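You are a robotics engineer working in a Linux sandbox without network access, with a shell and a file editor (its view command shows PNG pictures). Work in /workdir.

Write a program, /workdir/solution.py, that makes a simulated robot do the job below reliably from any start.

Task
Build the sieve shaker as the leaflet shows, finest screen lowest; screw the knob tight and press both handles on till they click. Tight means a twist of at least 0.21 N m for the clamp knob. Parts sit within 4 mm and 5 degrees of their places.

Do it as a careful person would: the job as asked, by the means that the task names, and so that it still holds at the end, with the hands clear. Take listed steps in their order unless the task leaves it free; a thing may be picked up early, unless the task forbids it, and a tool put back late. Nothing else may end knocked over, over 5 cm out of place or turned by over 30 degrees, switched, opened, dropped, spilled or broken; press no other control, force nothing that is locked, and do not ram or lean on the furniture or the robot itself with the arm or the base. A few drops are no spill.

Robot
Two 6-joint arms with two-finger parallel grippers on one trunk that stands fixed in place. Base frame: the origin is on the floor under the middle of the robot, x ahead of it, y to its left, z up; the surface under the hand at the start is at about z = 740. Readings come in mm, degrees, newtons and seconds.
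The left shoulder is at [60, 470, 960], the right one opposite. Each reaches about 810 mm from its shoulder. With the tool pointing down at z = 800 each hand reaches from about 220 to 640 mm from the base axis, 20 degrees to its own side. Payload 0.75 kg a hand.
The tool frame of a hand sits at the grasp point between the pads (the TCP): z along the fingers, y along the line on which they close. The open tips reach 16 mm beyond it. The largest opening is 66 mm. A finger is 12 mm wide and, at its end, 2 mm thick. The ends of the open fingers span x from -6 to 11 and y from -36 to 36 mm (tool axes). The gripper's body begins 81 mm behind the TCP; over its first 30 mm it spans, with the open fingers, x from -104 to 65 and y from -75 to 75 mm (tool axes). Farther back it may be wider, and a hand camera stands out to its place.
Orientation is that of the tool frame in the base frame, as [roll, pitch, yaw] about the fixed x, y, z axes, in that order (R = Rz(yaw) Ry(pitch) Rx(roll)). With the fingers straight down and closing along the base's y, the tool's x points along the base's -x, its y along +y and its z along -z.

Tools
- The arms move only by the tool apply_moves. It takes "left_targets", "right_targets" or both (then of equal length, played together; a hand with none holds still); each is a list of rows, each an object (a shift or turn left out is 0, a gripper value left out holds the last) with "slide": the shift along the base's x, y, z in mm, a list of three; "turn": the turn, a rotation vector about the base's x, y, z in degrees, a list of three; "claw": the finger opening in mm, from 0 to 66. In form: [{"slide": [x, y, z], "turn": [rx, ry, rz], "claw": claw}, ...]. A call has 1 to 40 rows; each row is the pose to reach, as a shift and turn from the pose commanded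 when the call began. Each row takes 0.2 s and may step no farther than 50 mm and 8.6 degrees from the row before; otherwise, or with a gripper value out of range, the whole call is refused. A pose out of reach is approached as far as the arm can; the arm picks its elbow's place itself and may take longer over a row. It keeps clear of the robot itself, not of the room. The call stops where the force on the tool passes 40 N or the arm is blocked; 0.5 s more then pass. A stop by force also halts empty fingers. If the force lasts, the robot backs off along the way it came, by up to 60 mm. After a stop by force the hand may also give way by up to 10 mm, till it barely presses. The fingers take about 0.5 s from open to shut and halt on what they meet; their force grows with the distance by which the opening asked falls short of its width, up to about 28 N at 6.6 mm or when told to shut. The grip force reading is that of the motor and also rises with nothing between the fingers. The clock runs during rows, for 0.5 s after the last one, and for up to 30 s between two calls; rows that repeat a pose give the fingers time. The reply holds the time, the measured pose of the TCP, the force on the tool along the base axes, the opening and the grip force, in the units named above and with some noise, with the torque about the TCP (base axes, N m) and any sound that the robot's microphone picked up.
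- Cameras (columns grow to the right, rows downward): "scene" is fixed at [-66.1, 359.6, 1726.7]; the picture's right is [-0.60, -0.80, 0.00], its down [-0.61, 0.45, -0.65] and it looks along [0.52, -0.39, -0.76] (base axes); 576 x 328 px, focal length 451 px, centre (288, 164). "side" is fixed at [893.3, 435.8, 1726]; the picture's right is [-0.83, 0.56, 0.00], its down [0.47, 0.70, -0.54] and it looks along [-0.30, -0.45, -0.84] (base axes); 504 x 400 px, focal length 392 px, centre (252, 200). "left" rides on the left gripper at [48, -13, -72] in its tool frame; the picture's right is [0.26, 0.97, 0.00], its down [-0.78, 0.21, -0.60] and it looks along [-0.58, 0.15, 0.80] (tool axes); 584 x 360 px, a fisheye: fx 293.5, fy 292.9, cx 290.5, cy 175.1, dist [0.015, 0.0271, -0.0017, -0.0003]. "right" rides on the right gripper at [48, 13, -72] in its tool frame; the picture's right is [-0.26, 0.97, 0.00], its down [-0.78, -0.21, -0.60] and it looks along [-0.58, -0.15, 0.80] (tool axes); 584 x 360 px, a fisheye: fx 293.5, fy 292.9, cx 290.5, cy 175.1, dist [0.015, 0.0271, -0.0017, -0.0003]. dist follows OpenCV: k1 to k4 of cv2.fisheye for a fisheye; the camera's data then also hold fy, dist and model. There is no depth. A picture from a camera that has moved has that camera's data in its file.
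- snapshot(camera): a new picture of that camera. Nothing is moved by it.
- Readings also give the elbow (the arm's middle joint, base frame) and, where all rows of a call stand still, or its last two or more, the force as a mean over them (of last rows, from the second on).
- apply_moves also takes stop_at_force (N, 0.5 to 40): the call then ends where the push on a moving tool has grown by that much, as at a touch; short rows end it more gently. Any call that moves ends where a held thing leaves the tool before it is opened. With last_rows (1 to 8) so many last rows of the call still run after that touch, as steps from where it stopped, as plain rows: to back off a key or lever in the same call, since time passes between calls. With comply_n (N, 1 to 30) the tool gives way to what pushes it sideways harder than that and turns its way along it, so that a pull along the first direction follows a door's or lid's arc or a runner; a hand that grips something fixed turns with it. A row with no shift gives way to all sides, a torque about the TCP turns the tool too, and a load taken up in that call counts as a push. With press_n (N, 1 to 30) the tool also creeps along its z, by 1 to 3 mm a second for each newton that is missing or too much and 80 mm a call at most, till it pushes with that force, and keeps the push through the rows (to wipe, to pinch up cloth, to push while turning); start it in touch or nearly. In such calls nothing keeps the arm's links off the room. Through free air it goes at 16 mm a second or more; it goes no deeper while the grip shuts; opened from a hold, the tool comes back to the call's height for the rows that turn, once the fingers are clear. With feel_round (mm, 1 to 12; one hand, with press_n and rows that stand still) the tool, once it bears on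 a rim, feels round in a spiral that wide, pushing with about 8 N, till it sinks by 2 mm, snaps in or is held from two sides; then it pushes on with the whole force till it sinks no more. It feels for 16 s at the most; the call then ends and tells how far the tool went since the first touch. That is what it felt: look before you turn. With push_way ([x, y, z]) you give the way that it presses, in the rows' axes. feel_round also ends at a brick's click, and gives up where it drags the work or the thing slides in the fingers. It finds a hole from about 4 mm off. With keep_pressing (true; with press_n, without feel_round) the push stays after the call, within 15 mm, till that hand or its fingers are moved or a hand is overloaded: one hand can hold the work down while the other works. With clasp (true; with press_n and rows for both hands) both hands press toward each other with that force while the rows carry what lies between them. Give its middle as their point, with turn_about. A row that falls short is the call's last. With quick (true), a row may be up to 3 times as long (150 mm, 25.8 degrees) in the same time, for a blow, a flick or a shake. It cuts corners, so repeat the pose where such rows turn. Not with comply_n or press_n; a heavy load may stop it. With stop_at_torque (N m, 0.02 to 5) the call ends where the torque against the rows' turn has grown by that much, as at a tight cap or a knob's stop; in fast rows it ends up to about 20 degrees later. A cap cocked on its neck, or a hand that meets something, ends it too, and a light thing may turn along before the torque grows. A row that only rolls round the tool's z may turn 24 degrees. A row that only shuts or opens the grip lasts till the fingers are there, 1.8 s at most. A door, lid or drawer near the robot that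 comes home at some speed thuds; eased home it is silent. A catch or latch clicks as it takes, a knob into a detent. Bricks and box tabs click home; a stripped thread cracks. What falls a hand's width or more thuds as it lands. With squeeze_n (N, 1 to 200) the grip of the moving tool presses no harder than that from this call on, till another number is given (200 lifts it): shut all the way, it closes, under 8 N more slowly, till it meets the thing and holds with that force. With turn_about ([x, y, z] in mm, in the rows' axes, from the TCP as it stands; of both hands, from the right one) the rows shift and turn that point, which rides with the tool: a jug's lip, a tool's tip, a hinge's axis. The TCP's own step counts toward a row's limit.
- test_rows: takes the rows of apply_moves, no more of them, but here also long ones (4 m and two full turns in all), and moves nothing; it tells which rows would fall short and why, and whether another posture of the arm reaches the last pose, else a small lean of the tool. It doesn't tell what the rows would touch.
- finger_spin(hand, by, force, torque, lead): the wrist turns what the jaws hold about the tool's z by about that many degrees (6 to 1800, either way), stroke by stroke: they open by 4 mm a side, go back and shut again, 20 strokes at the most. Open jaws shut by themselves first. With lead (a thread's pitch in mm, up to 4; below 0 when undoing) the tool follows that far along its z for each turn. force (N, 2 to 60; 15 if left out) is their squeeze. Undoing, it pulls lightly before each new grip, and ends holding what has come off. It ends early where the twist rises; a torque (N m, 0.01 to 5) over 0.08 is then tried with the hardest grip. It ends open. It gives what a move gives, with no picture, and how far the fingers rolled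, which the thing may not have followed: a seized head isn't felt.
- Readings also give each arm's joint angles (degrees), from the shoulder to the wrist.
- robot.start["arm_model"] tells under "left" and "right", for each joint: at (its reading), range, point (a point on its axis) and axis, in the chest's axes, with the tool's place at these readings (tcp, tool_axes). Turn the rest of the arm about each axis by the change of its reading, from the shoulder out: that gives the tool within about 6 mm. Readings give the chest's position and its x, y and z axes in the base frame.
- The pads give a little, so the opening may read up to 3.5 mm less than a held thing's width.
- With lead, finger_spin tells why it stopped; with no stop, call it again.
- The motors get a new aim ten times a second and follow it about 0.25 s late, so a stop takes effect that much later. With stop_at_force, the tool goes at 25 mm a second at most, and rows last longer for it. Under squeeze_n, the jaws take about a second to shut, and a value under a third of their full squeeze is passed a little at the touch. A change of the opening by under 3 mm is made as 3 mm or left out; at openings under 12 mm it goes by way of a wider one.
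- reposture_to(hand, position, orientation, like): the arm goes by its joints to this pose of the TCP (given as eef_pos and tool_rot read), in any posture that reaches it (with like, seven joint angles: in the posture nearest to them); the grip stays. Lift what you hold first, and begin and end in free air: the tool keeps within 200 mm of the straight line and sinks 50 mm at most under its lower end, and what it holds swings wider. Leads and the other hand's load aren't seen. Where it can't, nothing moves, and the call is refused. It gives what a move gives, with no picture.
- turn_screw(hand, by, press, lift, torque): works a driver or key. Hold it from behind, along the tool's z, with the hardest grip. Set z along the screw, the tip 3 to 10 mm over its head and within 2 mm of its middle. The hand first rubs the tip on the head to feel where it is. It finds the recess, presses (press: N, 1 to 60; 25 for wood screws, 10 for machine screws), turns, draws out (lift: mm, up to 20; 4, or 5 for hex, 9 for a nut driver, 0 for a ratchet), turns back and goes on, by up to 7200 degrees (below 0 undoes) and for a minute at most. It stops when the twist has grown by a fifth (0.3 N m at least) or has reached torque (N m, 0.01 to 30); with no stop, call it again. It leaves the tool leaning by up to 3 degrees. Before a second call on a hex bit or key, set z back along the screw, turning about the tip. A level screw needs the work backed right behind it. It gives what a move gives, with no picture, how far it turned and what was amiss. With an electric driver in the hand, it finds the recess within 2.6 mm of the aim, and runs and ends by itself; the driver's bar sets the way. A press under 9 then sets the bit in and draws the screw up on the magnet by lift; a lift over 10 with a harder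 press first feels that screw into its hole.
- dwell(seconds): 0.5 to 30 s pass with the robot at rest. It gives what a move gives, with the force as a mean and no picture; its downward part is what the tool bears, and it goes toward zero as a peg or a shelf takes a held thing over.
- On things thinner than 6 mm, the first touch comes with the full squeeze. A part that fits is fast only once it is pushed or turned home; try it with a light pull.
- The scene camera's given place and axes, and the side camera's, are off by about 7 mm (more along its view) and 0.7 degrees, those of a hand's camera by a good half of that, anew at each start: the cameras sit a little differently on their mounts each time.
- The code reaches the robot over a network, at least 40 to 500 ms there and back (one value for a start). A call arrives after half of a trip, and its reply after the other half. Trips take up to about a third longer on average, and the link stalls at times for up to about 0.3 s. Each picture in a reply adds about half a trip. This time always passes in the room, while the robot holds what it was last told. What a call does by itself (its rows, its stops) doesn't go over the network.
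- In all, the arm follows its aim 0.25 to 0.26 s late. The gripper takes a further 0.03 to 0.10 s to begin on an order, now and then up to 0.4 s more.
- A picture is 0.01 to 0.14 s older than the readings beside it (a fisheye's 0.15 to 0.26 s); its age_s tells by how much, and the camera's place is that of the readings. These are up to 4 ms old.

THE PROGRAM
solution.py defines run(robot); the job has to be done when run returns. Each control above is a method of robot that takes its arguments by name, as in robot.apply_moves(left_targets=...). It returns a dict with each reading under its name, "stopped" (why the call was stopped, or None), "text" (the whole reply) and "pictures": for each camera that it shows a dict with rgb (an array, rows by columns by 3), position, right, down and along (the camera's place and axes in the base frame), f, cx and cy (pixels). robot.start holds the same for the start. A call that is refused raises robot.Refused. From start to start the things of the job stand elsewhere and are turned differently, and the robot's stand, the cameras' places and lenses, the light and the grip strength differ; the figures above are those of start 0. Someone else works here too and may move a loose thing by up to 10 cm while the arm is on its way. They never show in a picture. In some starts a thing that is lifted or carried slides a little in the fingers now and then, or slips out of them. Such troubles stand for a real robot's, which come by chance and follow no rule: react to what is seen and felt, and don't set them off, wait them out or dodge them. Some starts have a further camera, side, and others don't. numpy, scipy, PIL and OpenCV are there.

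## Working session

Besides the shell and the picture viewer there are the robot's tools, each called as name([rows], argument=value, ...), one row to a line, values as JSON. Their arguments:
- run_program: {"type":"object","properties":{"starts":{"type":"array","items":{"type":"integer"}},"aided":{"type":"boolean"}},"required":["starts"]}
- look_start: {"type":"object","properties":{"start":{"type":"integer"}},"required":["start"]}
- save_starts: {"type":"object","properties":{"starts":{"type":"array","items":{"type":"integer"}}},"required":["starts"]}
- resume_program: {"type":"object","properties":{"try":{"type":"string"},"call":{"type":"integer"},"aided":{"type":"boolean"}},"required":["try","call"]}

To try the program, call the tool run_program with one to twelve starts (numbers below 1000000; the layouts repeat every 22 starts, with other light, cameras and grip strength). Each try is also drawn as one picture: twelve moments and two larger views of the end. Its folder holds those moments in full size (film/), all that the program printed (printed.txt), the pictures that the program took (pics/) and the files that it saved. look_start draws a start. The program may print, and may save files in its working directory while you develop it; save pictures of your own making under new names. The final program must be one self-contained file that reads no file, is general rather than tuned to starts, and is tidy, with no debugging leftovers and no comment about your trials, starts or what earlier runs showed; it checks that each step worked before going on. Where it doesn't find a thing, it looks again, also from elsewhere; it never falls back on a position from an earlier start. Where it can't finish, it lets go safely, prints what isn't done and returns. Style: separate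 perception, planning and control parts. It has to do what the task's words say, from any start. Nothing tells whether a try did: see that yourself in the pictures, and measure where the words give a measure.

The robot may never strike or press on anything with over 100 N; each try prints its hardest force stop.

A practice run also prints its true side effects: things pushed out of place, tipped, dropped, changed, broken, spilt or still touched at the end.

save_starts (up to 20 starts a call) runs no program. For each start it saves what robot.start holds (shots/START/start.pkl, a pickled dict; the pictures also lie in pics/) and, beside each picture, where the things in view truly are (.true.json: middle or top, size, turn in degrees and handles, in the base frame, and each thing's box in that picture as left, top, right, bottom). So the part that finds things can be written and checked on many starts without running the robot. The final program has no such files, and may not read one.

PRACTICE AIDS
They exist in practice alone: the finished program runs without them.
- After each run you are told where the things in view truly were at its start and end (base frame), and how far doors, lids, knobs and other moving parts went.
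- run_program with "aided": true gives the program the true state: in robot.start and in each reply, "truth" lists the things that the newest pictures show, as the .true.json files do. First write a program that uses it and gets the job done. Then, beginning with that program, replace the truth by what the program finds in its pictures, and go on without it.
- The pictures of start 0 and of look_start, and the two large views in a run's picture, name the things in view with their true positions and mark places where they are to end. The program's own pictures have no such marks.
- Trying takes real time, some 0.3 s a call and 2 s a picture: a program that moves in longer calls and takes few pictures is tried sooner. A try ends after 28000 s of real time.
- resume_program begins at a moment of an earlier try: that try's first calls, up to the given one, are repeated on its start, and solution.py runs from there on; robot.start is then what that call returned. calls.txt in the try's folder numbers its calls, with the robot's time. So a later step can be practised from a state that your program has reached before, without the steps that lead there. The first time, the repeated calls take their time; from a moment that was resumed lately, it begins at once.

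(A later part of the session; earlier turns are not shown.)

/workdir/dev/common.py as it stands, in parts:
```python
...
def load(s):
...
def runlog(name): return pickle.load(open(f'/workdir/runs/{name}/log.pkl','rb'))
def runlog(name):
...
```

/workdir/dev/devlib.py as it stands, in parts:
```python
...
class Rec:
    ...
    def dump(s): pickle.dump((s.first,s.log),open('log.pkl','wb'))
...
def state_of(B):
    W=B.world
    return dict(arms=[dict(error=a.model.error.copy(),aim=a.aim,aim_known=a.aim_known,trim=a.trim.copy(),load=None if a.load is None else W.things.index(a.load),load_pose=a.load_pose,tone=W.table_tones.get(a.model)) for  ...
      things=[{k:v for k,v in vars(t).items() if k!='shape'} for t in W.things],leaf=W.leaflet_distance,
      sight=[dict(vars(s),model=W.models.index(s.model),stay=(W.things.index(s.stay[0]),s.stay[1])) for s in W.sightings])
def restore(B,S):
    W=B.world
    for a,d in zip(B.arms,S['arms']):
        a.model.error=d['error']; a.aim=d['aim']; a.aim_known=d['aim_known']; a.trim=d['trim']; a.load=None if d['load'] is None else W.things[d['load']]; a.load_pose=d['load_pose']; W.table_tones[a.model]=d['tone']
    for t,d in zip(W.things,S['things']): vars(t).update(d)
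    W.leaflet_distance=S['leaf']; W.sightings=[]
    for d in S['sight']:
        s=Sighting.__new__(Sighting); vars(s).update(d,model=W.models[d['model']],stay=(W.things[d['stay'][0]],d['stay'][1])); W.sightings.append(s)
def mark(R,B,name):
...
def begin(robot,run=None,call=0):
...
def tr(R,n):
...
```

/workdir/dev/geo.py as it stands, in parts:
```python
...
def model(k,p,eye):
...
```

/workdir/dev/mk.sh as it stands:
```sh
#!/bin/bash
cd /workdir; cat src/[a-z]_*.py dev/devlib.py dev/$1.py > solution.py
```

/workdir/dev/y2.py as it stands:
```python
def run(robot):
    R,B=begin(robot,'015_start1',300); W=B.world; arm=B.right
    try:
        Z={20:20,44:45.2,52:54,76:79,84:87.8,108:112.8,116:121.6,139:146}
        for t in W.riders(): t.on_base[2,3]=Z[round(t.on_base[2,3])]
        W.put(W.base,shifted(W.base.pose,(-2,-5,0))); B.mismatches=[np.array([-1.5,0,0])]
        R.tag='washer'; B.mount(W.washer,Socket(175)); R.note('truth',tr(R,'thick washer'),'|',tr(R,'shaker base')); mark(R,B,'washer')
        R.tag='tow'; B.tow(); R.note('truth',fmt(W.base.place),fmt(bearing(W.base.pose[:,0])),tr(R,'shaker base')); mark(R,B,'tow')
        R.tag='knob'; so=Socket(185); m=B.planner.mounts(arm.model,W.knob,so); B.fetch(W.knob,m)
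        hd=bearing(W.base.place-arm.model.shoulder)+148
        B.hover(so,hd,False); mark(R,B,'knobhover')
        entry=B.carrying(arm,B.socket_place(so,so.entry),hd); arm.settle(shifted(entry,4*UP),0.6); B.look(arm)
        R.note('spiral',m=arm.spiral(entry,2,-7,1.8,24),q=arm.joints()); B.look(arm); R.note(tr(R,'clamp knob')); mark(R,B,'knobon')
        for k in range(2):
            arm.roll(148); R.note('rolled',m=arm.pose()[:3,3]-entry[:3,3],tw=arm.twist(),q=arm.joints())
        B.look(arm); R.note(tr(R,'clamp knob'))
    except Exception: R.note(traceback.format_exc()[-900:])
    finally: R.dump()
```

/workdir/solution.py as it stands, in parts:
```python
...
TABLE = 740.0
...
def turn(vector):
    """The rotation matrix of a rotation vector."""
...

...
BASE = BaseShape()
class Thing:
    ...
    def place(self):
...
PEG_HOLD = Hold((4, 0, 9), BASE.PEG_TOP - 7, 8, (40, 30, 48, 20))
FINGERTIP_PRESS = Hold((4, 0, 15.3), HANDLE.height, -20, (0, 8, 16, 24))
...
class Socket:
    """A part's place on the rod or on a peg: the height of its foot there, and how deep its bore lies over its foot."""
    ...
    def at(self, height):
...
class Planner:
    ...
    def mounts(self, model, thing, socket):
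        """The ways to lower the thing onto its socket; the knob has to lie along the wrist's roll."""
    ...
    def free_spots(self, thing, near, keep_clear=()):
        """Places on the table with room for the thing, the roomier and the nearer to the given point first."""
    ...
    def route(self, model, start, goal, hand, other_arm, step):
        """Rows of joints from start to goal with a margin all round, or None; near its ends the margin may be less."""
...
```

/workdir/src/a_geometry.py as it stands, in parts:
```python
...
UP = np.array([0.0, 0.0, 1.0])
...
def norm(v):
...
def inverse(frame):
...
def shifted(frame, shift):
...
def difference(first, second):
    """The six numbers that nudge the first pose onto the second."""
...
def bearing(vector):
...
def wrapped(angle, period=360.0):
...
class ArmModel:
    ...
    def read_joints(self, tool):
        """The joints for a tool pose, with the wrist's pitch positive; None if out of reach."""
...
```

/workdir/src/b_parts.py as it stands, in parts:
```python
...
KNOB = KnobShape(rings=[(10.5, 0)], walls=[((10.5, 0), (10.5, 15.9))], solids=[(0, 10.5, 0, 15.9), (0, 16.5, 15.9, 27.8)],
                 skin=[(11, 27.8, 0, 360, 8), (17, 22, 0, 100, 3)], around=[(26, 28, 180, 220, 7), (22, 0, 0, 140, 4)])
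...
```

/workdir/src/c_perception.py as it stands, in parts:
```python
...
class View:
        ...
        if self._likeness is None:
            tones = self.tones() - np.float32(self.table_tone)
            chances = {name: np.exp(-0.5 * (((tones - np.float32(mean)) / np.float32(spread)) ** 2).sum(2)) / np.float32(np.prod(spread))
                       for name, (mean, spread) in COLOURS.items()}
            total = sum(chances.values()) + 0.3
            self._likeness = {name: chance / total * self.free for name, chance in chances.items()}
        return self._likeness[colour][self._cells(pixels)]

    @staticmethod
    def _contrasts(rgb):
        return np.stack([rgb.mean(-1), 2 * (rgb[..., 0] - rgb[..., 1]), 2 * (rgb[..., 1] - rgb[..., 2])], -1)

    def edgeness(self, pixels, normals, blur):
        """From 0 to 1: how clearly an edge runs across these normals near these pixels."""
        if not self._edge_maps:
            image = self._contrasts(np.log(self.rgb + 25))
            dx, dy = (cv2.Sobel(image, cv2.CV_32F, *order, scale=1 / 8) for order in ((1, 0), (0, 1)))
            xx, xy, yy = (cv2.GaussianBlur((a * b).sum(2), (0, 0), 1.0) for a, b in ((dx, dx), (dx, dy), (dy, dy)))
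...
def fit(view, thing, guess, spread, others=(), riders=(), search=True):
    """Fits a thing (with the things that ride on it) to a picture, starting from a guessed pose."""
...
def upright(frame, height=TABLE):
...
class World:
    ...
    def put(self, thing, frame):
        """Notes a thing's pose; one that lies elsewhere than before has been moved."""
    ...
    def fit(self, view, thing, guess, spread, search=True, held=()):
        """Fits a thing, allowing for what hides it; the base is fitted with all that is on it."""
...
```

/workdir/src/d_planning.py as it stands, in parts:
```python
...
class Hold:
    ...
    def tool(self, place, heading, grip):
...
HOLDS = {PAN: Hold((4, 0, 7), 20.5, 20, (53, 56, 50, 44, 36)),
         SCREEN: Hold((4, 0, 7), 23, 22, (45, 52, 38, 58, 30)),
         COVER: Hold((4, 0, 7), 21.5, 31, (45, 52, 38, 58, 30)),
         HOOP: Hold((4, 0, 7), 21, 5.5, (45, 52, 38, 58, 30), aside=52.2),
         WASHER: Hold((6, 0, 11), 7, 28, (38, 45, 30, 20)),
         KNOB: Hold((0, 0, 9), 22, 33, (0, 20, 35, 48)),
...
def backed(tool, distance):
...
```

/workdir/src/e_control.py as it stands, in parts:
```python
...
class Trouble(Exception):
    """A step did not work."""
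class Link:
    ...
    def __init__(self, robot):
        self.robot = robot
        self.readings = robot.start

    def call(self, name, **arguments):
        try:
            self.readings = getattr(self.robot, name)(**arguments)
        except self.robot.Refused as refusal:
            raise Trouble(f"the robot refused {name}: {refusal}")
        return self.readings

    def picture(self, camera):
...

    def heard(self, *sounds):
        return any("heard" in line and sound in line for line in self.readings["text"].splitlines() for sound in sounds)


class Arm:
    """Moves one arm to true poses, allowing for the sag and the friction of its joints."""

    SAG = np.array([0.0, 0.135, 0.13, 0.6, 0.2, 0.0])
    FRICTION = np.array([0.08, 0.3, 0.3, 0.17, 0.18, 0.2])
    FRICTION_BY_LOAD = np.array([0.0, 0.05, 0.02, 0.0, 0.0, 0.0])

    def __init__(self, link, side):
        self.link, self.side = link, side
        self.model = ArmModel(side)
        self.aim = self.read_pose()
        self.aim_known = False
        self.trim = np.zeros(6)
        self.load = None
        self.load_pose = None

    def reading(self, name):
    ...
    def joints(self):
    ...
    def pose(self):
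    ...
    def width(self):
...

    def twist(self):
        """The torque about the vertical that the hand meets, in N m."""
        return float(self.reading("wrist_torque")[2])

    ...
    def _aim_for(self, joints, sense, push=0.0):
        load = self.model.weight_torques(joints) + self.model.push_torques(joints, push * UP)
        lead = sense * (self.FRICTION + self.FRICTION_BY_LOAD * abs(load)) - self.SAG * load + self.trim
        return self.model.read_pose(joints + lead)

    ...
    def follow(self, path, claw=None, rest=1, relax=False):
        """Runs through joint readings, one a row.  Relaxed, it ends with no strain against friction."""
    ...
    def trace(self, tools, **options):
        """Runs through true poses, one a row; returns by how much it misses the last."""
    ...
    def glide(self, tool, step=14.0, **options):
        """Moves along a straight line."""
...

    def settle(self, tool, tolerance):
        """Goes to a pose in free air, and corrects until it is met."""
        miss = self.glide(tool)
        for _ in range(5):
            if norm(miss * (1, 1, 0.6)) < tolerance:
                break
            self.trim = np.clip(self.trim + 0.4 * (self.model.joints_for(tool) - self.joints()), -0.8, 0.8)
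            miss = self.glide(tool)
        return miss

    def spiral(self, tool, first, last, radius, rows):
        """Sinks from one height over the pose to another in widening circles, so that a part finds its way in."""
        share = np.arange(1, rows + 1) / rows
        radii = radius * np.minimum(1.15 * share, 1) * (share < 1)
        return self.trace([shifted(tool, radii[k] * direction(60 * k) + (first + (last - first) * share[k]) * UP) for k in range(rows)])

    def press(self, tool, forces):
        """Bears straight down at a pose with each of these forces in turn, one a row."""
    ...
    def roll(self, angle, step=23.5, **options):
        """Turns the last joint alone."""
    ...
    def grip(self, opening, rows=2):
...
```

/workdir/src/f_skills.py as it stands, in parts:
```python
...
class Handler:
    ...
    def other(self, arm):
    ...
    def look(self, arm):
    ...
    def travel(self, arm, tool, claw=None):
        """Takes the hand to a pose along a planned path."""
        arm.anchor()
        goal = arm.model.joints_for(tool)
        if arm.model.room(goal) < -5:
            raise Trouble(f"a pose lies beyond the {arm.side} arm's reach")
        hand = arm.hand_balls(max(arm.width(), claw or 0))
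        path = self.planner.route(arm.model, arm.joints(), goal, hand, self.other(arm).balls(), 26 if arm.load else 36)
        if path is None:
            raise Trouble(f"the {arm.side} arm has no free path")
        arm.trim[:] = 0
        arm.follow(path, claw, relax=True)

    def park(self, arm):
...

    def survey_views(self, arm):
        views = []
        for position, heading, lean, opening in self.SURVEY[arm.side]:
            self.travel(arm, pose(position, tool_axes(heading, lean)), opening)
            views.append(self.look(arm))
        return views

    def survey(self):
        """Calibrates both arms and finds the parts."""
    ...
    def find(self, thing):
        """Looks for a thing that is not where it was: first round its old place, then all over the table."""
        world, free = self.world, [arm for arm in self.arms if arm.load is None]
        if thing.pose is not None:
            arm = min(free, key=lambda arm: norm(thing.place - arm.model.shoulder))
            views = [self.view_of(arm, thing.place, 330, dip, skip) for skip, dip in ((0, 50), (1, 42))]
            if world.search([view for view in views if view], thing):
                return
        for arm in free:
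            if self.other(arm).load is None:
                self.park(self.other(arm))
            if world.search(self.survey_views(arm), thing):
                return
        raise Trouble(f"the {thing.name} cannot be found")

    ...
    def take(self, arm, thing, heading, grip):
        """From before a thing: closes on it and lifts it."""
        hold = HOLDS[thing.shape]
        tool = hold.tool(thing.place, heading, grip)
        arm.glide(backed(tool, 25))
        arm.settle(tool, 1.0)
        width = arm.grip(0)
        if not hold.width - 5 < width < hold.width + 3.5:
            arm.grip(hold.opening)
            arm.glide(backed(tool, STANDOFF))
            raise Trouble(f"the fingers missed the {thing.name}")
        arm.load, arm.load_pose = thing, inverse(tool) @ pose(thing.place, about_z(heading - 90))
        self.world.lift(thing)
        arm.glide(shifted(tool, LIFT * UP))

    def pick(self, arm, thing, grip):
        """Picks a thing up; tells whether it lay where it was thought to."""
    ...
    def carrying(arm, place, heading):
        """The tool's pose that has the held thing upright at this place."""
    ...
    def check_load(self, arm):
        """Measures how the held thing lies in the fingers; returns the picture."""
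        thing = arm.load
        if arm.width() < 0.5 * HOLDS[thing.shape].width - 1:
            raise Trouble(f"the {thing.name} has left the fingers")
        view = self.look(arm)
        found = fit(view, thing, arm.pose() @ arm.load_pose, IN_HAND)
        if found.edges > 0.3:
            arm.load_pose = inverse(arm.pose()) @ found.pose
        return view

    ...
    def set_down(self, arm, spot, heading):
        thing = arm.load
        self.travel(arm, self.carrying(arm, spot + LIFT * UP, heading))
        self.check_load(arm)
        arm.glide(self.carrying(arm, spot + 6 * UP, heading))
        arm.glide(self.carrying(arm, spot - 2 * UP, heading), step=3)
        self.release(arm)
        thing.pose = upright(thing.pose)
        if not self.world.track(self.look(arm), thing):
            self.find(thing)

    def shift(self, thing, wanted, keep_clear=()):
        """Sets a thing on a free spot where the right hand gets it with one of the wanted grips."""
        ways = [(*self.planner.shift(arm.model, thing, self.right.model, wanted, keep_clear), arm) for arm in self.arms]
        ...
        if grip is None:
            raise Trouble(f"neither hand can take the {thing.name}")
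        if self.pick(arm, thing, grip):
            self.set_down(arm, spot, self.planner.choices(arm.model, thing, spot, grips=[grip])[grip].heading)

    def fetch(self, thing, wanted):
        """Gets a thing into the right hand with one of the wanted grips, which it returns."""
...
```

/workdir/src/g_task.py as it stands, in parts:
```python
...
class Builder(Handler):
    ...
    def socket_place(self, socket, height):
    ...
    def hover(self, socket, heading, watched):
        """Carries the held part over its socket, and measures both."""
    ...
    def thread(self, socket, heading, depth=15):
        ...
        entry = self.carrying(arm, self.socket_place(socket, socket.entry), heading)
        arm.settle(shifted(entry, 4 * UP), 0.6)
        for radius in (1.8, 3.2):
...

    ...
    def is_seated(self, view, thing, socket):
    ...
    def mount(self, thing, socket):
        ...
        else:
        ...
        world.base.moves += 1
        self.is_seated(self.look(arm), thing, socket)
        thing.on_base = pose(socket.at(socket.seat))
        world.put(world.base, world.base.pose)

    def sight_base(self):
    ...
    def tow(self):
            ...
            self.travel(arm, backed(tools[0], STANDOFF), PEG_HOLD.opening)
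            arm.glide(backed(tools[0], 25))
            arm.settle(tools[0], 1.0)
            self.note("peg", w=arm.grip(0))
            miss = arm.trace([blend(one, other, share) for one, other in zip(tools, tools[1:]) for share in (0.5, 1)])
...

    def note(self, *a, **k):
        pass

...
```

```bash
cd /workdir; python - <<'EOF'
p='src/e_control.py'; s=open(p).read()
s=s.replace("        self.trim = np.zeros(6)\n","").replace(" + self.trim\n","\n")
a=s.index("    def settle("); b=s.index("    def spiral(")
s=s[:a]+'''    def settle(self, tool, step=14.0):
        """Goes to a pose in free air, and once more if it ends off it."""
        if norm(self.glide(tool, step, relax=True)) > 1.5:
            self.glide(tool, relax=True)

'''+s[b:]
open(p,'w').write(s)
p='src/f_skills.py'; s=open(p).read()
s=s.replace("        arm.trim[:] = 0\n","").replace('''        arm.glide(backed(tool, 25))
        arm.settle(tool, 1.0)
''','''        arm.settle(tool, step=10)
''')
open(p,'w').write(s)
p='src/g_task.py'; s=open(p).read()
s=s.replace("arm.settle(shifted(entry, 4 * UP), 0.6)","arm.glide(shifted(entry, 4 * UP), step=6)").replace('''            arm.glide(backed(tools[0], 25))
            arm.settle(tools[0], 1.0)
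''','''            arm.settle(tools[0], step=10)
''')
open(p,'w').write(s)
p='dev/devlib.py'; s=open(p).read()
s=s.replace("trim=a.trim.copy(),","").replace(" a.trim=d['trim'];","")
open(p,'w').write(s)
EOF
cat > dev/y3.py <<'EOF'
def run(robot):
    R,B=begin(robot,'016_start1',350); W=B.world; arm=B.right; knob=W.knob
    def st(t): R.note(t,p=arm.pose()[:3,3],tw=arm.twist(),q6=arm.joints()[5],aim6=arm.model.read_joints(arm.aim)[5],w=arm.width(),f=arm.reading('force'))
    try:
        R.tag='screw'; st('start'); arm.roll(298); st('first'); K=arm.pose()@arm.load_pose; arm.load=None
        tight=False; hold=HOLDS[KNOB]; wound=bearing(K[:3,3]-arm.model.shoulder)+148
        for k in range(8):
            arm.follow([arm.joints()]); arm.grip(52); arm.roll(-300)
            f=fit(B.look(arm),knob,upright(K,K[2,3]),np.array([1.5,1.5,1,.5,.5,3])); R.note('fit',d=difference(upright(K,K[2,3]),f.pose),e=f.edges,K=f.pose[:3,3]); R.note(tr(R,'clamp knob'))
            hd=wound+wrapped(bearing(f.pose[:,0])+90-wound,60); tool=hold.tool(f.pose[:3,3]-0.5*UP,hd,(0,0)); R.note('g',m=arm.glide(tool,relax=True))
            arm.grip(0); st('shut'); lp=inverse(tool)@f.pose
            if k<4: arm.roll(300); st('stroke'); K=shifted(arm.pose()@lp,0*UP); K[2,3]=f.pose[2,3]-1.04; continue
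            for j in range(20):
                arm.roll(15); st('inc')
                if abs(arm.twist())>0.12: tight=True; break
            K=arm.pose()@lp; K[2,3]=f.pose[2,3]-1.04
            if tight: break
        mark(R,B,'snug')
        for j in range(25):
            arm.roll(4); st('fine')
            if abs(arm.twist())>0.75 or arm.joints()[5]>160: break
        B.look(arm); R.note(tr(R,'clamp knob'),tr(R,'shaker base'))
    except Exception: R.note(traceback.format_exc()[-900:])
    finally: R.dump()
EOF
dev/mk.sh y3
```

```text
(no output)
```

resume_program(try="016_start1", call=350, aided=true)

```text
start 1: the program ran to its end; ended at 961 s after 117 calls; force stops 0; side effects: sv knob is still touched; picture: runs/018_start1/film.png
truly, at the start (base frame, mm): shaker base middle [594.0, -84.0, 837.0], turned -76.0 degrees; catch pan middle [408.0, 140.0, 755.0], turned -107.0 degrees; fine screen middle [600.0, -494.0, 755.0], turned -83.0 degrees; wooden hoop middle [727.0, 319.0, 755.0], turned -99.0 degrees; medium screen middle [539.0, 329.0, 755.0], turned -92.0 degrees; wooden hoop middle [400.0, -503.0, 755.0], turned -108.0 degrees; coarse screen middle [414.0, -326.0, 755.0], turned -86.0 degrees; wooden hoop middle [602.0, 137.0, 755.0], turned -105.0 degrees; shaker cover middle [643.0, -345.0, 754.0], turned -91.0 degrees; thick washer middle [415.0, -71.0, 745.0], turned -119.0 degrees; clamp knob middle [415.0, -138.0, 754.0], turned -91.0 degrees; wooden handle middle [418.0, -11.0, 776.0], turned -126.0 degrees; wooden handle middle [460.0, -222.0, 776.0], turned -99.0 degrees
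truly, at the end (base frame, mm): shaker base middle [562.0, -319.0, 837.0], turned -145.0 degrees; catch pan middle [562.0, -319.0, 775.0], turned -157.0 degrees; fine screen middle [563.0, -319.0, 800.0], turned -114.0 degrees; wooden hoop middle [562.0, -319.0, 877.0], turned 126.0 degrees; medium screen middle [563.0, -319.0, 834.0], turned 151.0 degrees; wooden hoop middle [563.0, -319.0, 809.0], turned -152.0 degrees; coarse screen middle [563.0, -319.0, 868.0], turned 157.0 degrees; wooden hoop middle [563.0, -318.0, 843.0], turned -162.0 degrees; shaker cover middle [563.0, -319.0, 900.0], turned -113.0 degrees; thick washer middle [563.0, -319.0, 920.0], turned 129.0 degrees; clamp knob middle [562.0, -319.0, 939.0], turned -77.0 degrees; wooden handle middle [418.0, -11.0, 776.0], turned -126.0 degrees; wooden handle middle [460.0, -222.0, 776.0], turned -99.0 degrees; shaker leaflet middle [821.0, -77.0, 873.0], turned -88.0 degrees
```

```bash
cd /workdir; cat runs/018_*/notes.txt | awk '!/ inc /{print; next} {split($0,a,"tw="); split(a[2],b," "); if (b[1]+0>0.08 || b[1]+0<-0.08 || NR%8==0) print}' | cut -c1-110
```

```text
350 start p=(564.8 -318.9 963.0) tw=0.01 q6=-148.64 aim6=-148.44 w=31.50 f=(1.60 0.40 7.1)
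351 first p=(564.7 -318.5 962.1) tw=0.04 q6=148.91 aim6=149.56 w=31.40 f=(-2.70 -0.50 4.8)
355 fit d=(-0.02 -0.03 -0.25 0.06 -0.03 -0.06) e=0.76 K=(564.8 -318.6 930.7)
355 [566.0, -320.0, 946.0] z[931.0, 960.0] tilt0 yaw77.0
356 g m=(-0.70 0.55 1.82)
357 shut p=(564.3 -318.6 963.0) tw=0.00 q6=-150.19 aim6=-150.31 w=31.40 f=(-7.1 -2.00 -0.10)
358 stroke p=(564.1 -318.7 962.1) tw=0.03 q6=149.18 aim6=149.69 w=31.40 f=(7.9 1.80 2.60)
362 fit d=(-0.40 0.24 -0.20 0.06 -0.10 0.26) e=0.76 K=(564.6 -318.8 929.5)
362 [566.0, -320.0, 945.0] z[930.0, 959.0] tilt0 yaw138.0
363 g m=(-1.91 0.14 -0.02)
364 shut p=(562.8 -318.5 960.2) tw=0.01 q6=-151.44 aim6=-151.12 w=31.50 f=(-0.90 -0.30 0.40)
365 stroke p=(563.9 -322.1 959.4) tw=0.04 q6=148.48 aim6=148.88 w=31.50 f=(3.3 0.50 0.30)
369 fit d=(-1.44 0.98 0.15 -0.07 -0.16 -0.42) e=0.75 K=(565.0 -321.0 928.6)
369 [567.0, -323.0, 944.0] z[929.0, 958.0] tilt0 yaw-162.0
370 g m=(0.18 0.12 1.05)
371 shut p=(565.1 -321.1 960.1) tw=0.03 q6=-151.15 aim6=-151.08 w=31.40 f=(-0.30 -0.40 -0.20)
372 stroke p=(564.4 -320.5 959.5) tw=0.04 q6=148.25 aim6=148.92 w=31.40 f=(-0.40 -1.00 -0.80)
376 fit d=(0.88 0.18 -0.13 -0.07 0.03 -0.27) e=0.73 K=(565.2 -320.9 927.4)
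376 [567.0, -323.0, 943.0] z[928.0, 957.0] tilt0 yaw-102.0
377 g m=(-0.40 0.32 1.72)
378 shut p=(564.9 -321.1 959.6) tw=0.00 q6=-151.49 aim6=-151.52 w=31.40 f=(8.0 1.30 4.3)
379 stroke p=(565.0 -320.9 958.4) tw=0.04 q6=147.79 aim6=148.48 w=31.40 f=(2.00 0.50 1.70)
383 fit d=(0.14 -0.27 -0.08 -0.06 0.08 0.16) e=0.72 K=(565.2 -321.1 926.3)
383 [567.0, -323.0, 942.0] z[927.0, 956.0] tilt0 yaw-41.0
384 g m=(0.25 -0.02 1.22)
385 shut p=(565.2 -321.0 958.2) tw=-0.02 q6=-152.43 aim6=-152.37 w=31.40 f=(-11.0 -4.0 -2.30)
391 inc p=(565.0 -321.5 957.8) tw=0.04 q6=-62.98 aim6=-62.37 w=31.40 f=(1.50 0.80 0.90)
399 inc p=(564.1 -320.2 957.4) tw=0.06 q6=57.16 aim6=57.63 w=31.40 f=(-8.3 -3.0 -0.30)
409 fit d=(-0.72 0.11 0.14 0.06 0.05 -0.14) e=0.71 K=(564.4 -321.0 925.4)
409 [566.0, -322.0, 941.0] z[926.0, 955.0] tilt0 yaw20.0
410 g m=(0.45 0.30 -0.07)
411 shut p=(565.0 -321.2 955.7) tw=-0.04 q6=-153.05 aim6=-152.82 w=31.50 f=(15.1 4.1 5.8)
417 inc p=(563.6 -321.4 955.4) tw=0.08 q6=-63.33 aim6=-62.82 w=31.50 f=(1.60 0.30 1.20)
421 inc p=(563.4 -321.1 955.3) tw=0.09 q6=-3.59 aim6=-2.82 w=31.50 f=(1.20 0.00 0.20)
425 inc p=(563.3 -320.6 955.1) tw=0.03 q6=56.62 aim6=57.18 w=31.50 f=(-4.3 -1.50 0.70)
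435 fit d=(-0.49 0.23 -0.17 0.07 -0.01 0.13) e=0.72 K=(563.5 -320.9 924.2)
435 [565.0, -323.0, 940.0] z[925.0, 954.0] tilt0 yaw80.0
436 g m=(-0.52 0.15 -2.25)
437 shut p=(563.0 -321.0 952.5) tw=0.02 q6=-153.70 aim6=-153.55 w=31.50 f=(0.60 -0.40 -0.70)
440 inc p=(563.2 -320.6 952.5) tw=0.10 q6=-109.64 aim6=-108.55 w=31.50 f=(8.7 2.50 0.70)
441 inc p=(563.2 -320.5 952.5) tw=0.14 q6=-95.15 aim6=-93.55 w=31.50 f=(2.50 0.20 -0.20)
441 == state snug t=934
442 fine p=(563.1 -320.5 952.5) tw=0.16 q6=-90.94 aim6=-89.55 w=31.50 f=(-9.9 -3.1 -3.7)
443 fine p=(563.1 -320.4 952.4) tw=0.15 q6=-87.11 aim6=-85.55 w=31.50 f=(-8.6 -2.20 -0.80)
444 fine p=(562.6 -320.2 952.5) tw=0.17 q6=-83.16 aim6=-81.55 w=31.50 f=(-10.9 -3.9 -3.7)
445 fine p=(562.5 -320.0 952.4) tw=0.17 q6=-79.18 aim6=-77.55 w=31.50 f=(3.5 1.10 0.50)
446 fine p=(562.4 -320.1 952.4) tw=0.26 q6=-75.48 aim6=-73.55 w=31.50 f=(-5.2 -2.60 -0.70)
447 fine p=(562.5 -319.8 952.4) tw=0.29 q6=-71.57 aim6=-69.55 w=31.50 f=(4.9 1.70 -0.40)
448 fine p=(561.8 -319.1 952.7) tw=0.27 q6=-67.38 aim6=-65.55 w=31.50 f=(-11.6 -4.6 -2.70)
449 fine p=(562.4 -318.8 952.3) tw=0.31 q6=-63.85 aim6=-61.55 w=31.50 f=(9.8 3.1 2.70)
450 fine p=(561.9 -318.5 952.4) tw=0.24 q6=-59.61 aim6=-57.55 w=31.50 f=(-11.0 -3.1 -2.90)
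451 fine p=(562.3 -318.7 952.4) tw=0.38 q6=-55.98 aim6=-53.55 w=31.50 f=(2.70 0.80 -0.10)
452 fine p=(562.3 -318.7 952.4) tw=0.42 q6=-52.75 aim6=-49.55 w=31.50 f=(6.7 1.00 -0.40)
453 fine p=(562.3 -318.5 952.3) tw=0.37 q6=-48.28 aim6=-45.55 w=31.50 f=(13.4 4.5 5.1)
454 fine p=(561.6 -318.0 952.3) tw=0.25 q6=-43.49 aim6=-41.55 w=31.50 f=(-10.3 -2.30 -3.3)
455 fine p=(561.9 -317.9 952.2) tw=0.45 q6=-40.65 aim6=-37.55 w=31.50 f=(12.2 2.00 5.9)
456 fine p=(561.8 -318.0 952.3) tw=0.39 q6=-36.37 aim6=-33.55 w=31.50 f=(2.20 1.20 0.50)
457 fine p=(561.4 -317.6 952.3) tw=0.23 q6=-31.03 aim6=-29.55 w=31.50 f=(-3.7 -0.60 0.00)
458 fine p=(561.5 -317.5 952.2) tw=0.56 q6=-29.12 aim6=-25.55 w=31.50 f=(13.1 4.2 6.3)
459 fine p=(561.1 -317.5 952.3) tw=0.21 q6=-23.19 aim6=-21.55 w=31.50 f=(-11.6 -3.8 -3.4)
460 fine p=(560.7 -316.6 952.4) tw=0.25 q6=-19.37 aim6=-17.55 w=31.50 f=(-9.3 -2.60 -0.30)
461 fine p=(560.9 -316.3 952.4) tw=0.62 q6=-17.55 aim6=-13.55 w=31.50 f=(-3.2 -0.90 0.00)
462 fine p=(561.4 -317.3 952.4) tw=0.26 q6=-11.52 aim6=-9.55 w=31.50 f=(-1.70 0.70 0.70)
463 fine p=(561.3 -317.1 952.4) tw=0.33 q6=-7.84 aim6=-5.55 w=31.50 f=(-11.1 -3.0 -2.30)
464 fine p=(561.3 -317.0 952.4) tw=0.37 q6=-4.47 aim6=-1.55 w=31.50 f=(3.4 2.50 -0.80)
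465 fine p=(561.5 -317.2 952.4) tw=0.49 q6=-0.98 aim6=2.45 w=31.50 f=(3.2 1.40 -0.20)
466 fine p=(561.1 -317.2 952.4) tw=0.24 q6=4.80 aim6=6.45 w=31.50 f=(-12.5 -3.4 -3.2)
467 [562.0, -319.0, 939.0] z[925.0, 954.0] tilt0 yaw-77.0 [562.0, -319.0, 837.0] z[740.0, 935.0] tilt0 yaw-145
```

```bash
cd /workdir; stat -c '%w %y %n' runs/016*/*.pkl runs/016*/notes.txt runs/017*/notes.txt runs/018*/*.pkl runs/018*/notes.txt | awk '{print substr($2,1,8),substr($5,1,8),$7}'; nproc; uptime
```

```text
04:51:24 04:51:24 runs/016_start1/log.pkl
04:48:23 04:48:23 runs/016_start1/state_322.pkl
04:50:07 04:50:07 runs/016_start1/state_333.pkl
04:50:28 04:50:28 runs/016_start1/state_341.pkl
04:50:59 04:50:59 runs/016_start1/state_350.pkl
04:35:44 04:51:24 runs/016_start1/notes.txt
04:53:36 05:00:23 runs/017_start1/notes.txt
05:09:25 05:09:25 runs/018_start1/log.pkl
05:08:18 05:08:18 runs/018_start1/state_441.pkl
05:02:49 05:09:25 runs/018_start1/notes.txt
2
 05:11:02 up  2:38,  0 users,  load average: 0.05, 0.01, 0.00
```

```bash
cd /workdir/dev; python - <<'EOF'
from common import *
L=runlog('015_start1'); T={}
for l in open('../runs/015_start1/calls.txt'):
    a=l.split()
    if a[0].isdigit(): T[int(a[0])]=float(a[1])
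print(' | '.join(f"{i} {'snap' if L[i]['call']=='snapshot' else [k[0]+str(len(v)) for k,v in L[i]['args'].items() if 'targets' in k]} {T[i]-T[i-1]:.1f}".replace("['","").replace("']","") for i in range(108,157)))
EOF
```

```text
108 r19 5.9 | 109 l18 4.5 | 110 snap 0.3 | 111 l5 2.1 | 112 l3 1.5 | 113 l2 1.2 | 114 l2 1.5 | 115 l4 1.6 | 116 l16 4.0 | 117 snap 0.3 | 118 l3 1.7 | 119 l4 1.6 | 120 l2 1.3 | 121 l2 1.5 | 122 l8 2.4 | 123 snap 0.3 | 124 l31 7.4 | 125 r30 6.9 | 126 snap 0.3 | 127 r5 2.1 | 128 r3 1.5 | 129 r2 1.4 | 130 r3 1.5 | 131 r27 6.4 | 132 snap 0.3 | 133 r3 1.7 | 134 r2 1.3 | 135 r2 1.2 | 136 r2 1.2 | 137 r2 1.2 | 138 r2 1.2 | 139 l18 4.5 | 140 snap 0.3 | 141 r2 1.5 | 142 r2 1.2 | 143 r2 1.2 | 144 r2 1.3 | 145 r2 1.2 | 146 r2 1.2 | 147 r25 5.8 | 148 r4 1.7 | 149 r7 2.2 | 150 r6 2.0 | 151 r15 3.9 | 152 r2 1.2 | 153 r2 1.5 | 154 r7 2.2 | 155 snap 0.3 | 156 snap 0.5
```

```bash
cd /workdir; python - <<'EOF'
p='src/e_control.py'; s=open(p).read()
s=s.replace('''        self.readings = robot.start

''','''        self.readings = robot.start
        self.clicks = 0

''').replace('''            raise Trouble(f"the robot refused {name}: {refusal}")
''','''            raise Trouble(f"the robot refused {name}: {refusal}")
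        self.clicks += any("heard" in line and ("snap" in line or "click" in line) for line in self.readings["text"].splitlines())
''')
a=s.index("\n    def heard("); b=s.index("\n\nclass Arm")
s=s[:a]+s[b:]
open(p,'w').write(s)

p='src/f_skills.py'; s=open(p).read()
s=s.replace('''        path = self.planner.route(arm.model, arm.joints(), goal, hand, self.other(arm).balls(), 26 if arm.load else 36)
        if path is None:
            raise Trouble(f"the {arm.side} arm has no free path")
''','''        path = self.planner.route(arm.model, arm.joints(), goal, hand, self.other(arm).balls(), 28 if arm.load else 42)
        if path is None:
            raise Trouble(f"the {arm.side} arm has no free path")
''')
s=s.replace('''    def survey_views(self, arm):''','''    def make_way(self, arm, *places):
        """Parks the other arm if it is near a place where this one is to work."""
        balls = self.other(arm).balls()
        if min((np.linalg.norm(balls[:, :2] - place[:2], axis=1) - balls[:, 3]).min() for place in places) < 220:
            self.park(self.other(arm))

    def survey_views(self, arm):''')
s=s.replace("        self.park(self.other(arm))\n        heading = self.approach","        self.make_way(arm, thing.place)\n        heading = self.approach")
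s=s.replace('''        if self.pick(arm, thing, grip):
            self.set_down(''','''        self.make_way(arm, spot)
        if self.pick(arm, thing, grip):
            self.set_down(''')
s=s.replace('''        arm.load, arm.load_pose = thing,''','''        arm.load, arm.load_grip, arm.load_pose = thing, grip,''')
s=s.replace('''        if found.edges > 0.3:
''','''        self.note("load", d=difference(arm.pose() @ arm.load_pose, found.pose), e=(found.edges, found.seen), w=arm.width())
        if found.edges > 0.3:
''')
s=s.replace('''        if arm.width() < 0.5 * HOLDS[thing.shape].width - 1:
''','''        if not arm.holds():
''')
s=s.replace('''        arm.glide(self.carrying(arm, spot + 6 * UP, heading))
        arm.glide(self.carrying(arm, spot - 2 * UP, heading), step=3)
''','''        arm.trace([self.carrying(arm, spot + height * UP, heading) for height in (20, 10, 4, 1, -2)])
''')
s=s.replace('''        arm.follow([arm.joints()])
        arm.grip(HOLDS[thing.shape].opening)
''','''        arm.let_go(HOLDS[thing.shape].opening)
''')
s=s.rstrip('\n')+'''

    def recover(self):
        """After a mishap: frees both hands, with what they still hold set down on the table."""
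        for arm in self.arms:
            thing = arm.load
            if thing is not None and not arm.holds():
                thing.pose, arm.load = upright(arm.pose() @ arm.load_pose), None
                arm.let_go(HOLDS[thing.shape].opening)
                arm.glide(backed(arm.pose(), 40))
                self.find(thing)
            elif thing is not None:
                self.put_aside(arm)

    def put_aside(self, arm):
        thing, held = arm.load, arm.pose() @ arm.load_pose
        if norm((held[:3, 3] - self.world.base.place)[:2]) < 30 and held[2, 3] < TABLE + BASE.ROD_TOP + 10:
            arm.glide(shifted(arm.pose(), (TABLE + BASE.ROD_TOP + 20 - held[2, 3]) * UP), step=8)
        for spot in itertools.islice(self.planner.free_spots(thing, arm.model.shoulder + (400, 250 * arm.model.sign, 0)), 25):
            choice = self.planner.choices(arm.model, thing, spot, grips=[arm.load_grip]).get(arm.load_grip)
            if choice is not None:
                self.make_way(arm, spot)
                return self.set_down(arm, spot, choice.heading)
        raise Trouble(f"there is no room to set the {thing.name} down")

    def note(self, *a, **k):
        pass


'''
open(p,'w').write(s)

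p='src/e_control.py'; s=open(p).read()
s=s.replace('''        self.load = None
        self.load_pose = None
''','''        self.load = self.load_grip = self.load_pose = None
''')
s=s.replace('''    def twist(self):''','''    def holds(self):
        """Whether the fingers are still shut on their load."""
        return self.width() > 0.5 * HOLDS[self.load.shape].width - 1

    def twist(self):''')
s=s.rstrip('\n')+'''

    def let_go(self, opening):
        """Takes the strain off the arm where it stands, and opens the fingers."""
        self.follow([self.joints()], rest=0)
        self.grip(opening)


'''
open(p,'w').write(s)

p='src/g_task.py'; s=open(p).read()
s=s.replace('''            arm.follow([arm.joints()])
            arm.grip(PEG_HOLD.opening)
''','''            arm.let_go(PEG_HOLD.opening)
''')
s=s.replace('''        self.is_seated(self.look(arm), thing, socket)
        thing.on_base = pose(socket.at(socket.seat))
        world.put(world.base, world.base.pose)
''','''        self.is_seated(self.look(arm), thing, socket)
        world.attach(thing, pose(socket.at(socket.seat)))
''')
a=s.index("    def note(")
s=s[:a]+'''    def wound_back(self, place):
        """The heading at which the upright wrist has a whole stroke before it."""
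        return bearing(place - self.right.model.shoulder) + 140

    def start_knob(self, socket):
        """Sets the knob on the rod and gives it its first turn."""
        arm, knob = self.right, self.world.knob
        self.fetch(knob, self.planner.mounts(arm.model, knob, socket))
        for radius in (1.8, 3.0, 2.4, 3.6):
            heading = self.wound_back(self.world.base.place)
            self.hover(socket, heading, False)
            entry = self.carrying(arm, self.socket_place(socket, socket.entry), heading)
            arm.glide(shifted(entry, 4 * UP), step=6)
            miss = arm.spiral(entry, 2, -6, radius, 24)
            self.note("knob entry", miss=miss)
            if miss[2] < 4.3:
                arm.press(arm.pose(), [4])
                arm.roll(300)
                self.world.put(knob, arm.pose() @ arm.load_pose)
                arm.load = None
                return
            arm.glide(shifted(entry, 12 * UP), step=6)
        raise Trouble("the knob does not go onto the rod")

    def regrip_knob(self):
        """Opens the fingers, winds the wrist back and takes the knob by its flats again."""
        arm, knob, hold = self.right, self.world.knob, HOLDS[KNOB]
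        guess = upright(arm.pose() @ arm.load_pose, knob.place[2] - 1)
        wound = self.wound_back(knob.place)
        heading = wound + wrapped(bearing(guess[:, 0]) + 90 - wound, 60)
        arm.let_go(hold.opening)
        arm.roll(bearing(knob.place - arm.model.shoulder) - heading - arm.joints()[5])
        found = fit(self.look(arm), knob, guess, np.array([1.5, 1.5, 1, 0.5, 0.5, 3]))
        self.note("regrip", d=difference(guess, found.pose), e=found.edges, z=found.pose[2, 3])
        if found.edges < 0.45:
            raise Trouble("the knob is not on the rod")
        knob.pose = upright(found.pose, found.pose[2, 3])
        tool = hold.tool(knob.place, heading + wrapped(bearing(knob.pose[:, 0]) + 90 - heading, 60), (0, 0))
        arm.glide(shifted(tool, -0.8 * UP), relax=True)
        arm.grip(0)
        arm.load_pose = inverse(tool) @ knob.pose

    def tighten(self):
        """Turns on in small steps, bearing down so that the base keeps still; tells whether the knob got tight."""
        arm, twists = self.right, []
        arm.press(arm.pose(), [5, 9, 9, 9, 9])
        while arm.joints()[5] < 158:
            arm.roll(8)
            twists.append(arm.twist())
            self.note("tight", tw=twists[-1], q=arm.joints()[5], lag=arm.model.read_joints(arm.aim)[5] - arm.joints()[5], z=arm.pose()[2, 3])
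            if len(twists) > 1 and np.mean(twists[-2:]) > 0.37 or len(twists) > 14 and np.median(twists[-7:]) > 0.3:
                return True
            if len(twists) > 2 and max(twists[-2:]) < 0.09:
                break
        return False

    def screw_knob(self, socket):
        arm, world, knob = self.right, self.world, self.world.knob
        self.start_knob(socket)
        for _ in range(14):
            self.regrip_knob()
            if knob.place[2] - TABLE - socket.seat > 2.5:
                arm.roll(160 - max(arm.joints()[5], -140) - 10)
                continue
            while arm.joints()[5] < 125:
                arm.roll(35)
                if arm.twist() > 0.13 and self.tighten():
                    arm.let_go(HOLDS[KNOB].opening)
                    arm.glide(backed(arm.pose(), 40))
                    world.attach(knob, upright(inverse(world.base.pose) @ arm.pose() @ arm.load_pose, socket.seat))
                    world.base.moves += 1
                    return
        raise Trouble("the knob does not get tight")

    def press_home(self, handle):
        """Pushes a handle down with the shut fingertips until it clicks."""
        arm = self.right
        choices = self.planner.choices(arm.model, handle, handle.place, 20, hold=FINGERTIP_PRESS)
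        if not choices:
            raise Trouble("the fingertips do not reach the handle's top")
        grip = min(choices, key=choices.get)
        tool = FINGERTIP_PRESS.tool(handle.place + 2 * UP, choices[grip].heading, grip)
        self.travel(arm, shifted(tool, 22 * UP), 0)
        arm.trace([shifted(tool, height * UP) for height in (14, 7, 3, 0)])
        clicks = self.link.clicks
        for forces in ((6, 12, 18, 22, 22), (25, 28, 28, 28), (31, 34, 34, 34)):
            arm.press(tool, forces)
            self.note("press", f=arm.reading("force"), m=arm.pose()[:3, 3] - tool[:3, 3])
            if self.link.clicks > clicks:
                break
        arm.press(tool, (16, 6, 0))
        arm.glide(shifted(tool, 25 * UP))
        if self.link.clicks == clicks:
            raise Trouble("the handle does not click")

    def mount_handle(self, socket):
        world = self.world
        handle = min((handle for handle in world.handles if handle.on_base is None), key=lambda handle: norm(handle.place - world.base.place))
        clicks = self.link.clicks
        self.mount(handle, socket)
        if self.link.clicks == clicks:
            self.press_home(handle)

    def attempt(self, step, *arguments):
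        for remaining in range(3, -1, -1):
            try:
                return step(*arguments)
            except Trouble as trouble:
                self.note("TROUBLE", str(trouble))
                if not remaining:
                    raise
                self.recover()

    def steps(self):
        world = self.world
        hoops = sorted(world.hoops, key=lambda hoop: norm(hoop.place - self.right.model.shoulder))
        steps = [(self.mount, world.pan, Socket(20))]
        for level, (screen, hoop) in enumerate(zip(world.screens, hoops)):
            steps += [(self.mount, screen, Socket(45.2 + 33.8 * level, 4.5)), (self.mount, hoop, Socket(54 + 33.8 * level))]
        steps += [(self.mount, world.cover, Socket(146, 6)), (self.mount, world.washer, Socket(175))]
        steps += [(self.tow,), (self.screw_knob, Socket(185)), (self.sight_base,)]
        return steps + [(self.mount_handle, Socket(BASE.DECK, 0, peg, BASE.PEG_TOP)) for peg in BASE.pegs]


'''
open(p,'w').write(s)
p='src/c_perception.py'; s=open(p).read()
s=s.replace('''    @staticmethod
    def lift(thing):''','''    def attach(self, thing, on_base):
        thing.on_base, thing.pose = on_base, self.base.pose @ on_base

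    @staticmethod
    def lift(thing):''')
open(p,'w').write(s)
p='dev/devlib.py'; s=open(p).read()
s=s.replace("load_pose=a.load_pose,","load_pose=a.load_pose,load_grip=a.load_grip,").replace("a.load_pose=d['load_pose'];","a.load_pose=d['load_pose']; a.load_grip=d.get('load_grip');")
s=s.replace("leaf=W.leaflet_distance,","leaf=W.leaflet_distance,mis=B.mismatches,").replace("    W.leaflet_distance=S['leaf'];","    B.mismatches=S.get('mis',[]); W.leaflet_distance=S['leaf'];")
open(p,'w').write(s)
EOF
cat > dev/y1.py <<'EOF'
def run(robot):
    R,B=begin(robot)
    try:
        B.survey(); mark(R,B,'survey')
        for st in B.steps():
            R.tag=getattr(st[1],'name',st[0].__name__) if len(st)>1 else st[0].__name__
            B.attempt(*st); mark(R,B,R.tag)
        B.park(B.right); print('DONE')
    except Exception: R.note(traceback.format_exc()[-900:]); print('FAILED',R.tag)
    finally: R.dump()
EOF
dev/mk.sh y1; python -c "import ast;ast.parse(open('solution.py').read())"; git add src dev/*.py dev/*.sh >/dev/null; git commit -qm "first full flow"
```

```text
bash: git: command not found
bash: git: command not found
```

run_program(starts=[0,3,4,6], aided=true)

```text
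start 0: the program ran to its end; ended at 455 s after 206 calls; force stops 0; side effects: none; picture: runs/019_start0/film.png
truly, at the start (base frame, mm): shaker base middle [570.0, -106.0, 837.0], turned -95.0 degrees; catch pan middle [485.0, 127.0, 755.0], turned -57.0 degrees; fine screen middle [716.0, -507.0, 755.0], turned -94.0 degrees; wooden hoop middle [736.0, 308.0, 755.0], turned -90.0 degrees; medium screen middle [530.0, 342.0, 755.0], turned -95.0 degrees; wooden hoop middle [412.0, -500.0, 755.0], turned -95.0 degrees; coarse screen middle [357.0, -231.0, 755.0], turned -98.0 degrees; wooden hoop middle [643.0, 171.0, 755.0], turned -102.0 degrees; shaker cover middle [631.0, -335.0, 754.0], turned -93.0 degrees; thick washer middle [427.0, -44.0, 745.0], turned -98.0 degrees; clamp knob middle [429.0, -125.0, 754.0], turned -78.0 degrees; wooden handle middle [405.0, 17.0, 776.0], turned -69.0 degrees; wooden handle middle [486.0, -274.0, 776.0], turned -79.0 degrees
truly, at the end (base frame, mm): shaker base middle [571.0, -106.0, 837.0], turned -95.0 degrees; catch pan middle [571.0, -106.0, 775.0], turned -1.0 degrees; fine screen middle [571.0, -106.0, 800.0], turned -110.0 degrees; wooden hoop middle [788.0, 351.0, 755.0], turned -93.0 degrees; medium screen middle [571.0, -105.0, 834.0], turned -152.0 degrees; wooden hoop middle [571.0, -106.0, 809.0], turned -59.0 degrees; coarse screen middle [571.0, -105.0, 868.0], turned -92.0 degrees; wooden hoop middle [571.0, -105.0, 843.0], turned -124.0 degrees; shaker cover middle [631.0, -335.0, 754.0], turned -93.0 degrees; thick washer middle [427.0, -44.0, 745.0], turned -98.0 degrees; clamp knob middle [429.0, -125.0, 754.0], turned -78.0 degrees; wooden handle middle [405.0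, 17.0, 776.0], turned -69.0 degrees; wooden handle middle [486.0, -274.0, 776.0], turned -79.0 degrees
FAILED hoop

start 3: the program ran to its end; ended at 604 s after 268 calls; force stops 0; side effects: none; picture: runs/019_start3/film.png
truly, at the start (base frame, mm): shaker base middle [566.0, -122.0, 837.0], turned -89.0 degrees; catch pan middle [365.0, 88.0, 755.0], turned -102.0 degrees; fine screen middle [629.0, -540.0, 755.0], turned -109.0 degrees; wooden hoop middle [726.0, 278.0, 755.0], turned -97.0 degrees; medium screen middle [362.0, 252.0, 755.0], turned -97.0 degrees; wooden hoop middle [454.0, -507.0, 755.0], turned -96.0 degrees; coarse screen middle [427.0, -354.0, 755.0], turned -86.0 degrees; wooden hoop middle [635.0, 103.0, 755.0], turned -116.0 degrees; shaker cover middle [639.0, -343.0, 754.0], turned -87.0 degrees; thick washer middle [469.0, -105.0, 745.0], turned -89.0 degrees; clamp knob middle [455.0, -159.0, 754.0], turned -69.0 degrees; wooden handle middle [490.0, 87.0, 776.0], turned -65.0 degrees; wooden handle middle [531.0, -295.0, 776.0], turned -105.0 degrees
truly, at the end (base frame, mm): shaker base middle [569.0, -297.0, 837.0], turned -96.0 degrees; catch pan middle [569.0, -298.0, 775.0], turned 161.0 degrees; fine screen middle [569.0, -297.0, 800.0], turned -74.0 degrees; wooden hoop middle [569.0, -298.0, 877.0], turned -94.0 degrees; medium screen middle [569.0, -298.0, 834.0], turned -133.0 degrees; wooden hoop middle [569.0, -297.0, 809.0], turned -68.0 degrees; coarse screen middle [569.0, -298.0, 868.0], turned -58.0 degrees; wooden hoop middle [569.0, -299.0, 843.0], turned -97.0 degrees; shaker cover middle [569.0, -298.0, 900.0], turned -122.0 degrees; thick washer middle [569.0, -298.0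, 920.0], turned -23.0 degrees; clamp knob middle [455.0, -159.0, 754.0], turned -69.0 degrees; wooden handle middle [490.0, 87.0, 776.0], turned -65.0 degrees; wooden handle middle [441.0, -315.0, 776.0], turned -103.0 degrees
FAILED screw_knob

start 4: the program ran to its end; ended at 977 s after 425 calls; force stops 0; side effects: none; picture: runs/019_start4/film.png
truly, at the start (base frame, mm): shaker base middle [580.0, -77.0, 837.0], turned -81.0 degrees; catch pan middle [498.0, 136.0, 755.0], turned -98.0 degrees; fine screen middle [744.0, -512.0, 755.0], turned -96.0 degrees; wooden hoop middle [636.0, 297.0, 755.0], turned -90.0 degrees; medium screen middle [424.0, 310.0, 755.0], turned -60.0 degrees; wooden hoop middle [431.0, -490.0, 755.0], turned -101.0 degrees; coarse screen middle [406.0, -324.0, 755.0], turned -87.0 degrees; wooden hoop middle [646.0, 161.0, 755.0], turned -98.0 degrees; shaker cover middle [638.0, -312.0, 754.0], turned -87.0 degrees; thick washer middle [458.0, -85.0, 745.0], turned -79.0 degrees; clamp knob middle [463.0, -147.0, 754.0], turned -93.0 degrees; wooden handle middle [457.0, -14.0, 776.0], turned -56.0 degrees; wooden handle middle [539.0, -296.0, 776.0], turned -56.0 degrees
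truly, at the end (base frame, mm): shaker base middle [567.0, -325.0, 837.0], turned -101.0 degrees; catch pan middle [567.0, -325.0, 775.0], turned -93.0 degrees; fine screen middle [567.0, -325.0, 800.0], turned -82.0 degrees; wooden hoop middle [567.0, -324.0, 877.0], turned -124.0 degrees; medium screen middle [567.0, -325.0, 834.0], turned -126.0 degrees; wooden hoop middle [568.0, -324.0, 809.0], turned -73.0 degrees; coarse screen middle [567.0, -325.0, 868.0], turned -71.0 degrees; wooden hoop middle [568.0, -324.0, 843.0], turned -140.0 degrees; shaker cover middle [567.0, -325.0, 900.0], turned -136.0 degrees; thick washer middle [567.0, -325.0, 920.0], turned -145.0 degrees; clamp knob middle [567.0, -325.0, 939.0], turned -26.0 degrees; wooden handle middle [548.0, -424.0, 796.0], turned -44.0 degrees; wooden handle middle [586.0, -227.0, 796.0], turned -90.0 degrees
DONE

start 6: the program ran to its end; ended at 677 s after 258 calls; force stops 0; side effects: none; picture: runs/019_start6/film.png
truly, at the start (base frame, mm): shaker base middle [579.0, -96.0, 837.0], turned -86.0 degrees; catch pan middle [389.0, 128.0, 755.0], turned -85.0 degrees; fine screen middle [636.0, -478.0, 755.0], turned -88.0 degrees; wooden hoop middle [684.0, 315.0, 755.0], turned -79.0 degrees; medium screen middle [477.0, 308.0, 755.0], turned -81.0 degrees; wooden hoop middle [426.0, -487.0, 755.0], turned -121.0 degrees; coarse screen middle [470.0, -320.0, 755.0], turned -72.0 degrees; wooden hoop middle [639.0, 139.0, 755.0], turned -105.0 degrees; shaker cover middle [647.0, -321.0, 754.0], turned -84.0 degrees; thick washer middle [445.0, -70.0, 745.0], turned -57.0 degrees; clamp knob middle [461.0, -167.0, 754.0], turned -86.0 degrees; wooden handle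 middle [521.0, 102.0, 776.0], turned -97.0 degrees; wooden handle middle [388.0, -103.0, 776.0], turned -104.0 degrees
truly, at the end (base frame, mm): shaker base middle [567.0, -328.0, 837.0], turned -99.0 degrees; catch pan middle [567.0, -328.0, 775.0], turned -62.0 degrees; fine screen middle [567.0, -327.0, 800.0], turned -72.0 degrees; wooden hoop middle [567.0, -328.0, 877.0], turned -149.0 degrees; medium screen middle [567.0, -328.0, 834.0], turned -122.0 degrees; wooden hoop middle [566.0, -327.0, 809.0], turned -90.0 degrees; coarse screen middle [567.0, -328.0, 868.0], turned -119.0 degrees; wooden hoop middle [567.0, -328.0, 843.0], turned 144.0 degrees; shaker cover middle [567.0, -328.0, 900.0], turned -105.0 degrees; thick washer middle [566.0, -328.0, 920.0], turned -50.0 degrees; clamp knob middle [461.0, -167.0, 754.0], turned -86.0 degrees; wooden handle middle [521.0, 102.0, 776.0], turned -97.0 degrees; wooden handle middle [388.0, -102.0, 776.0], turned -103.0 degrees
FAILED screw_knob
```

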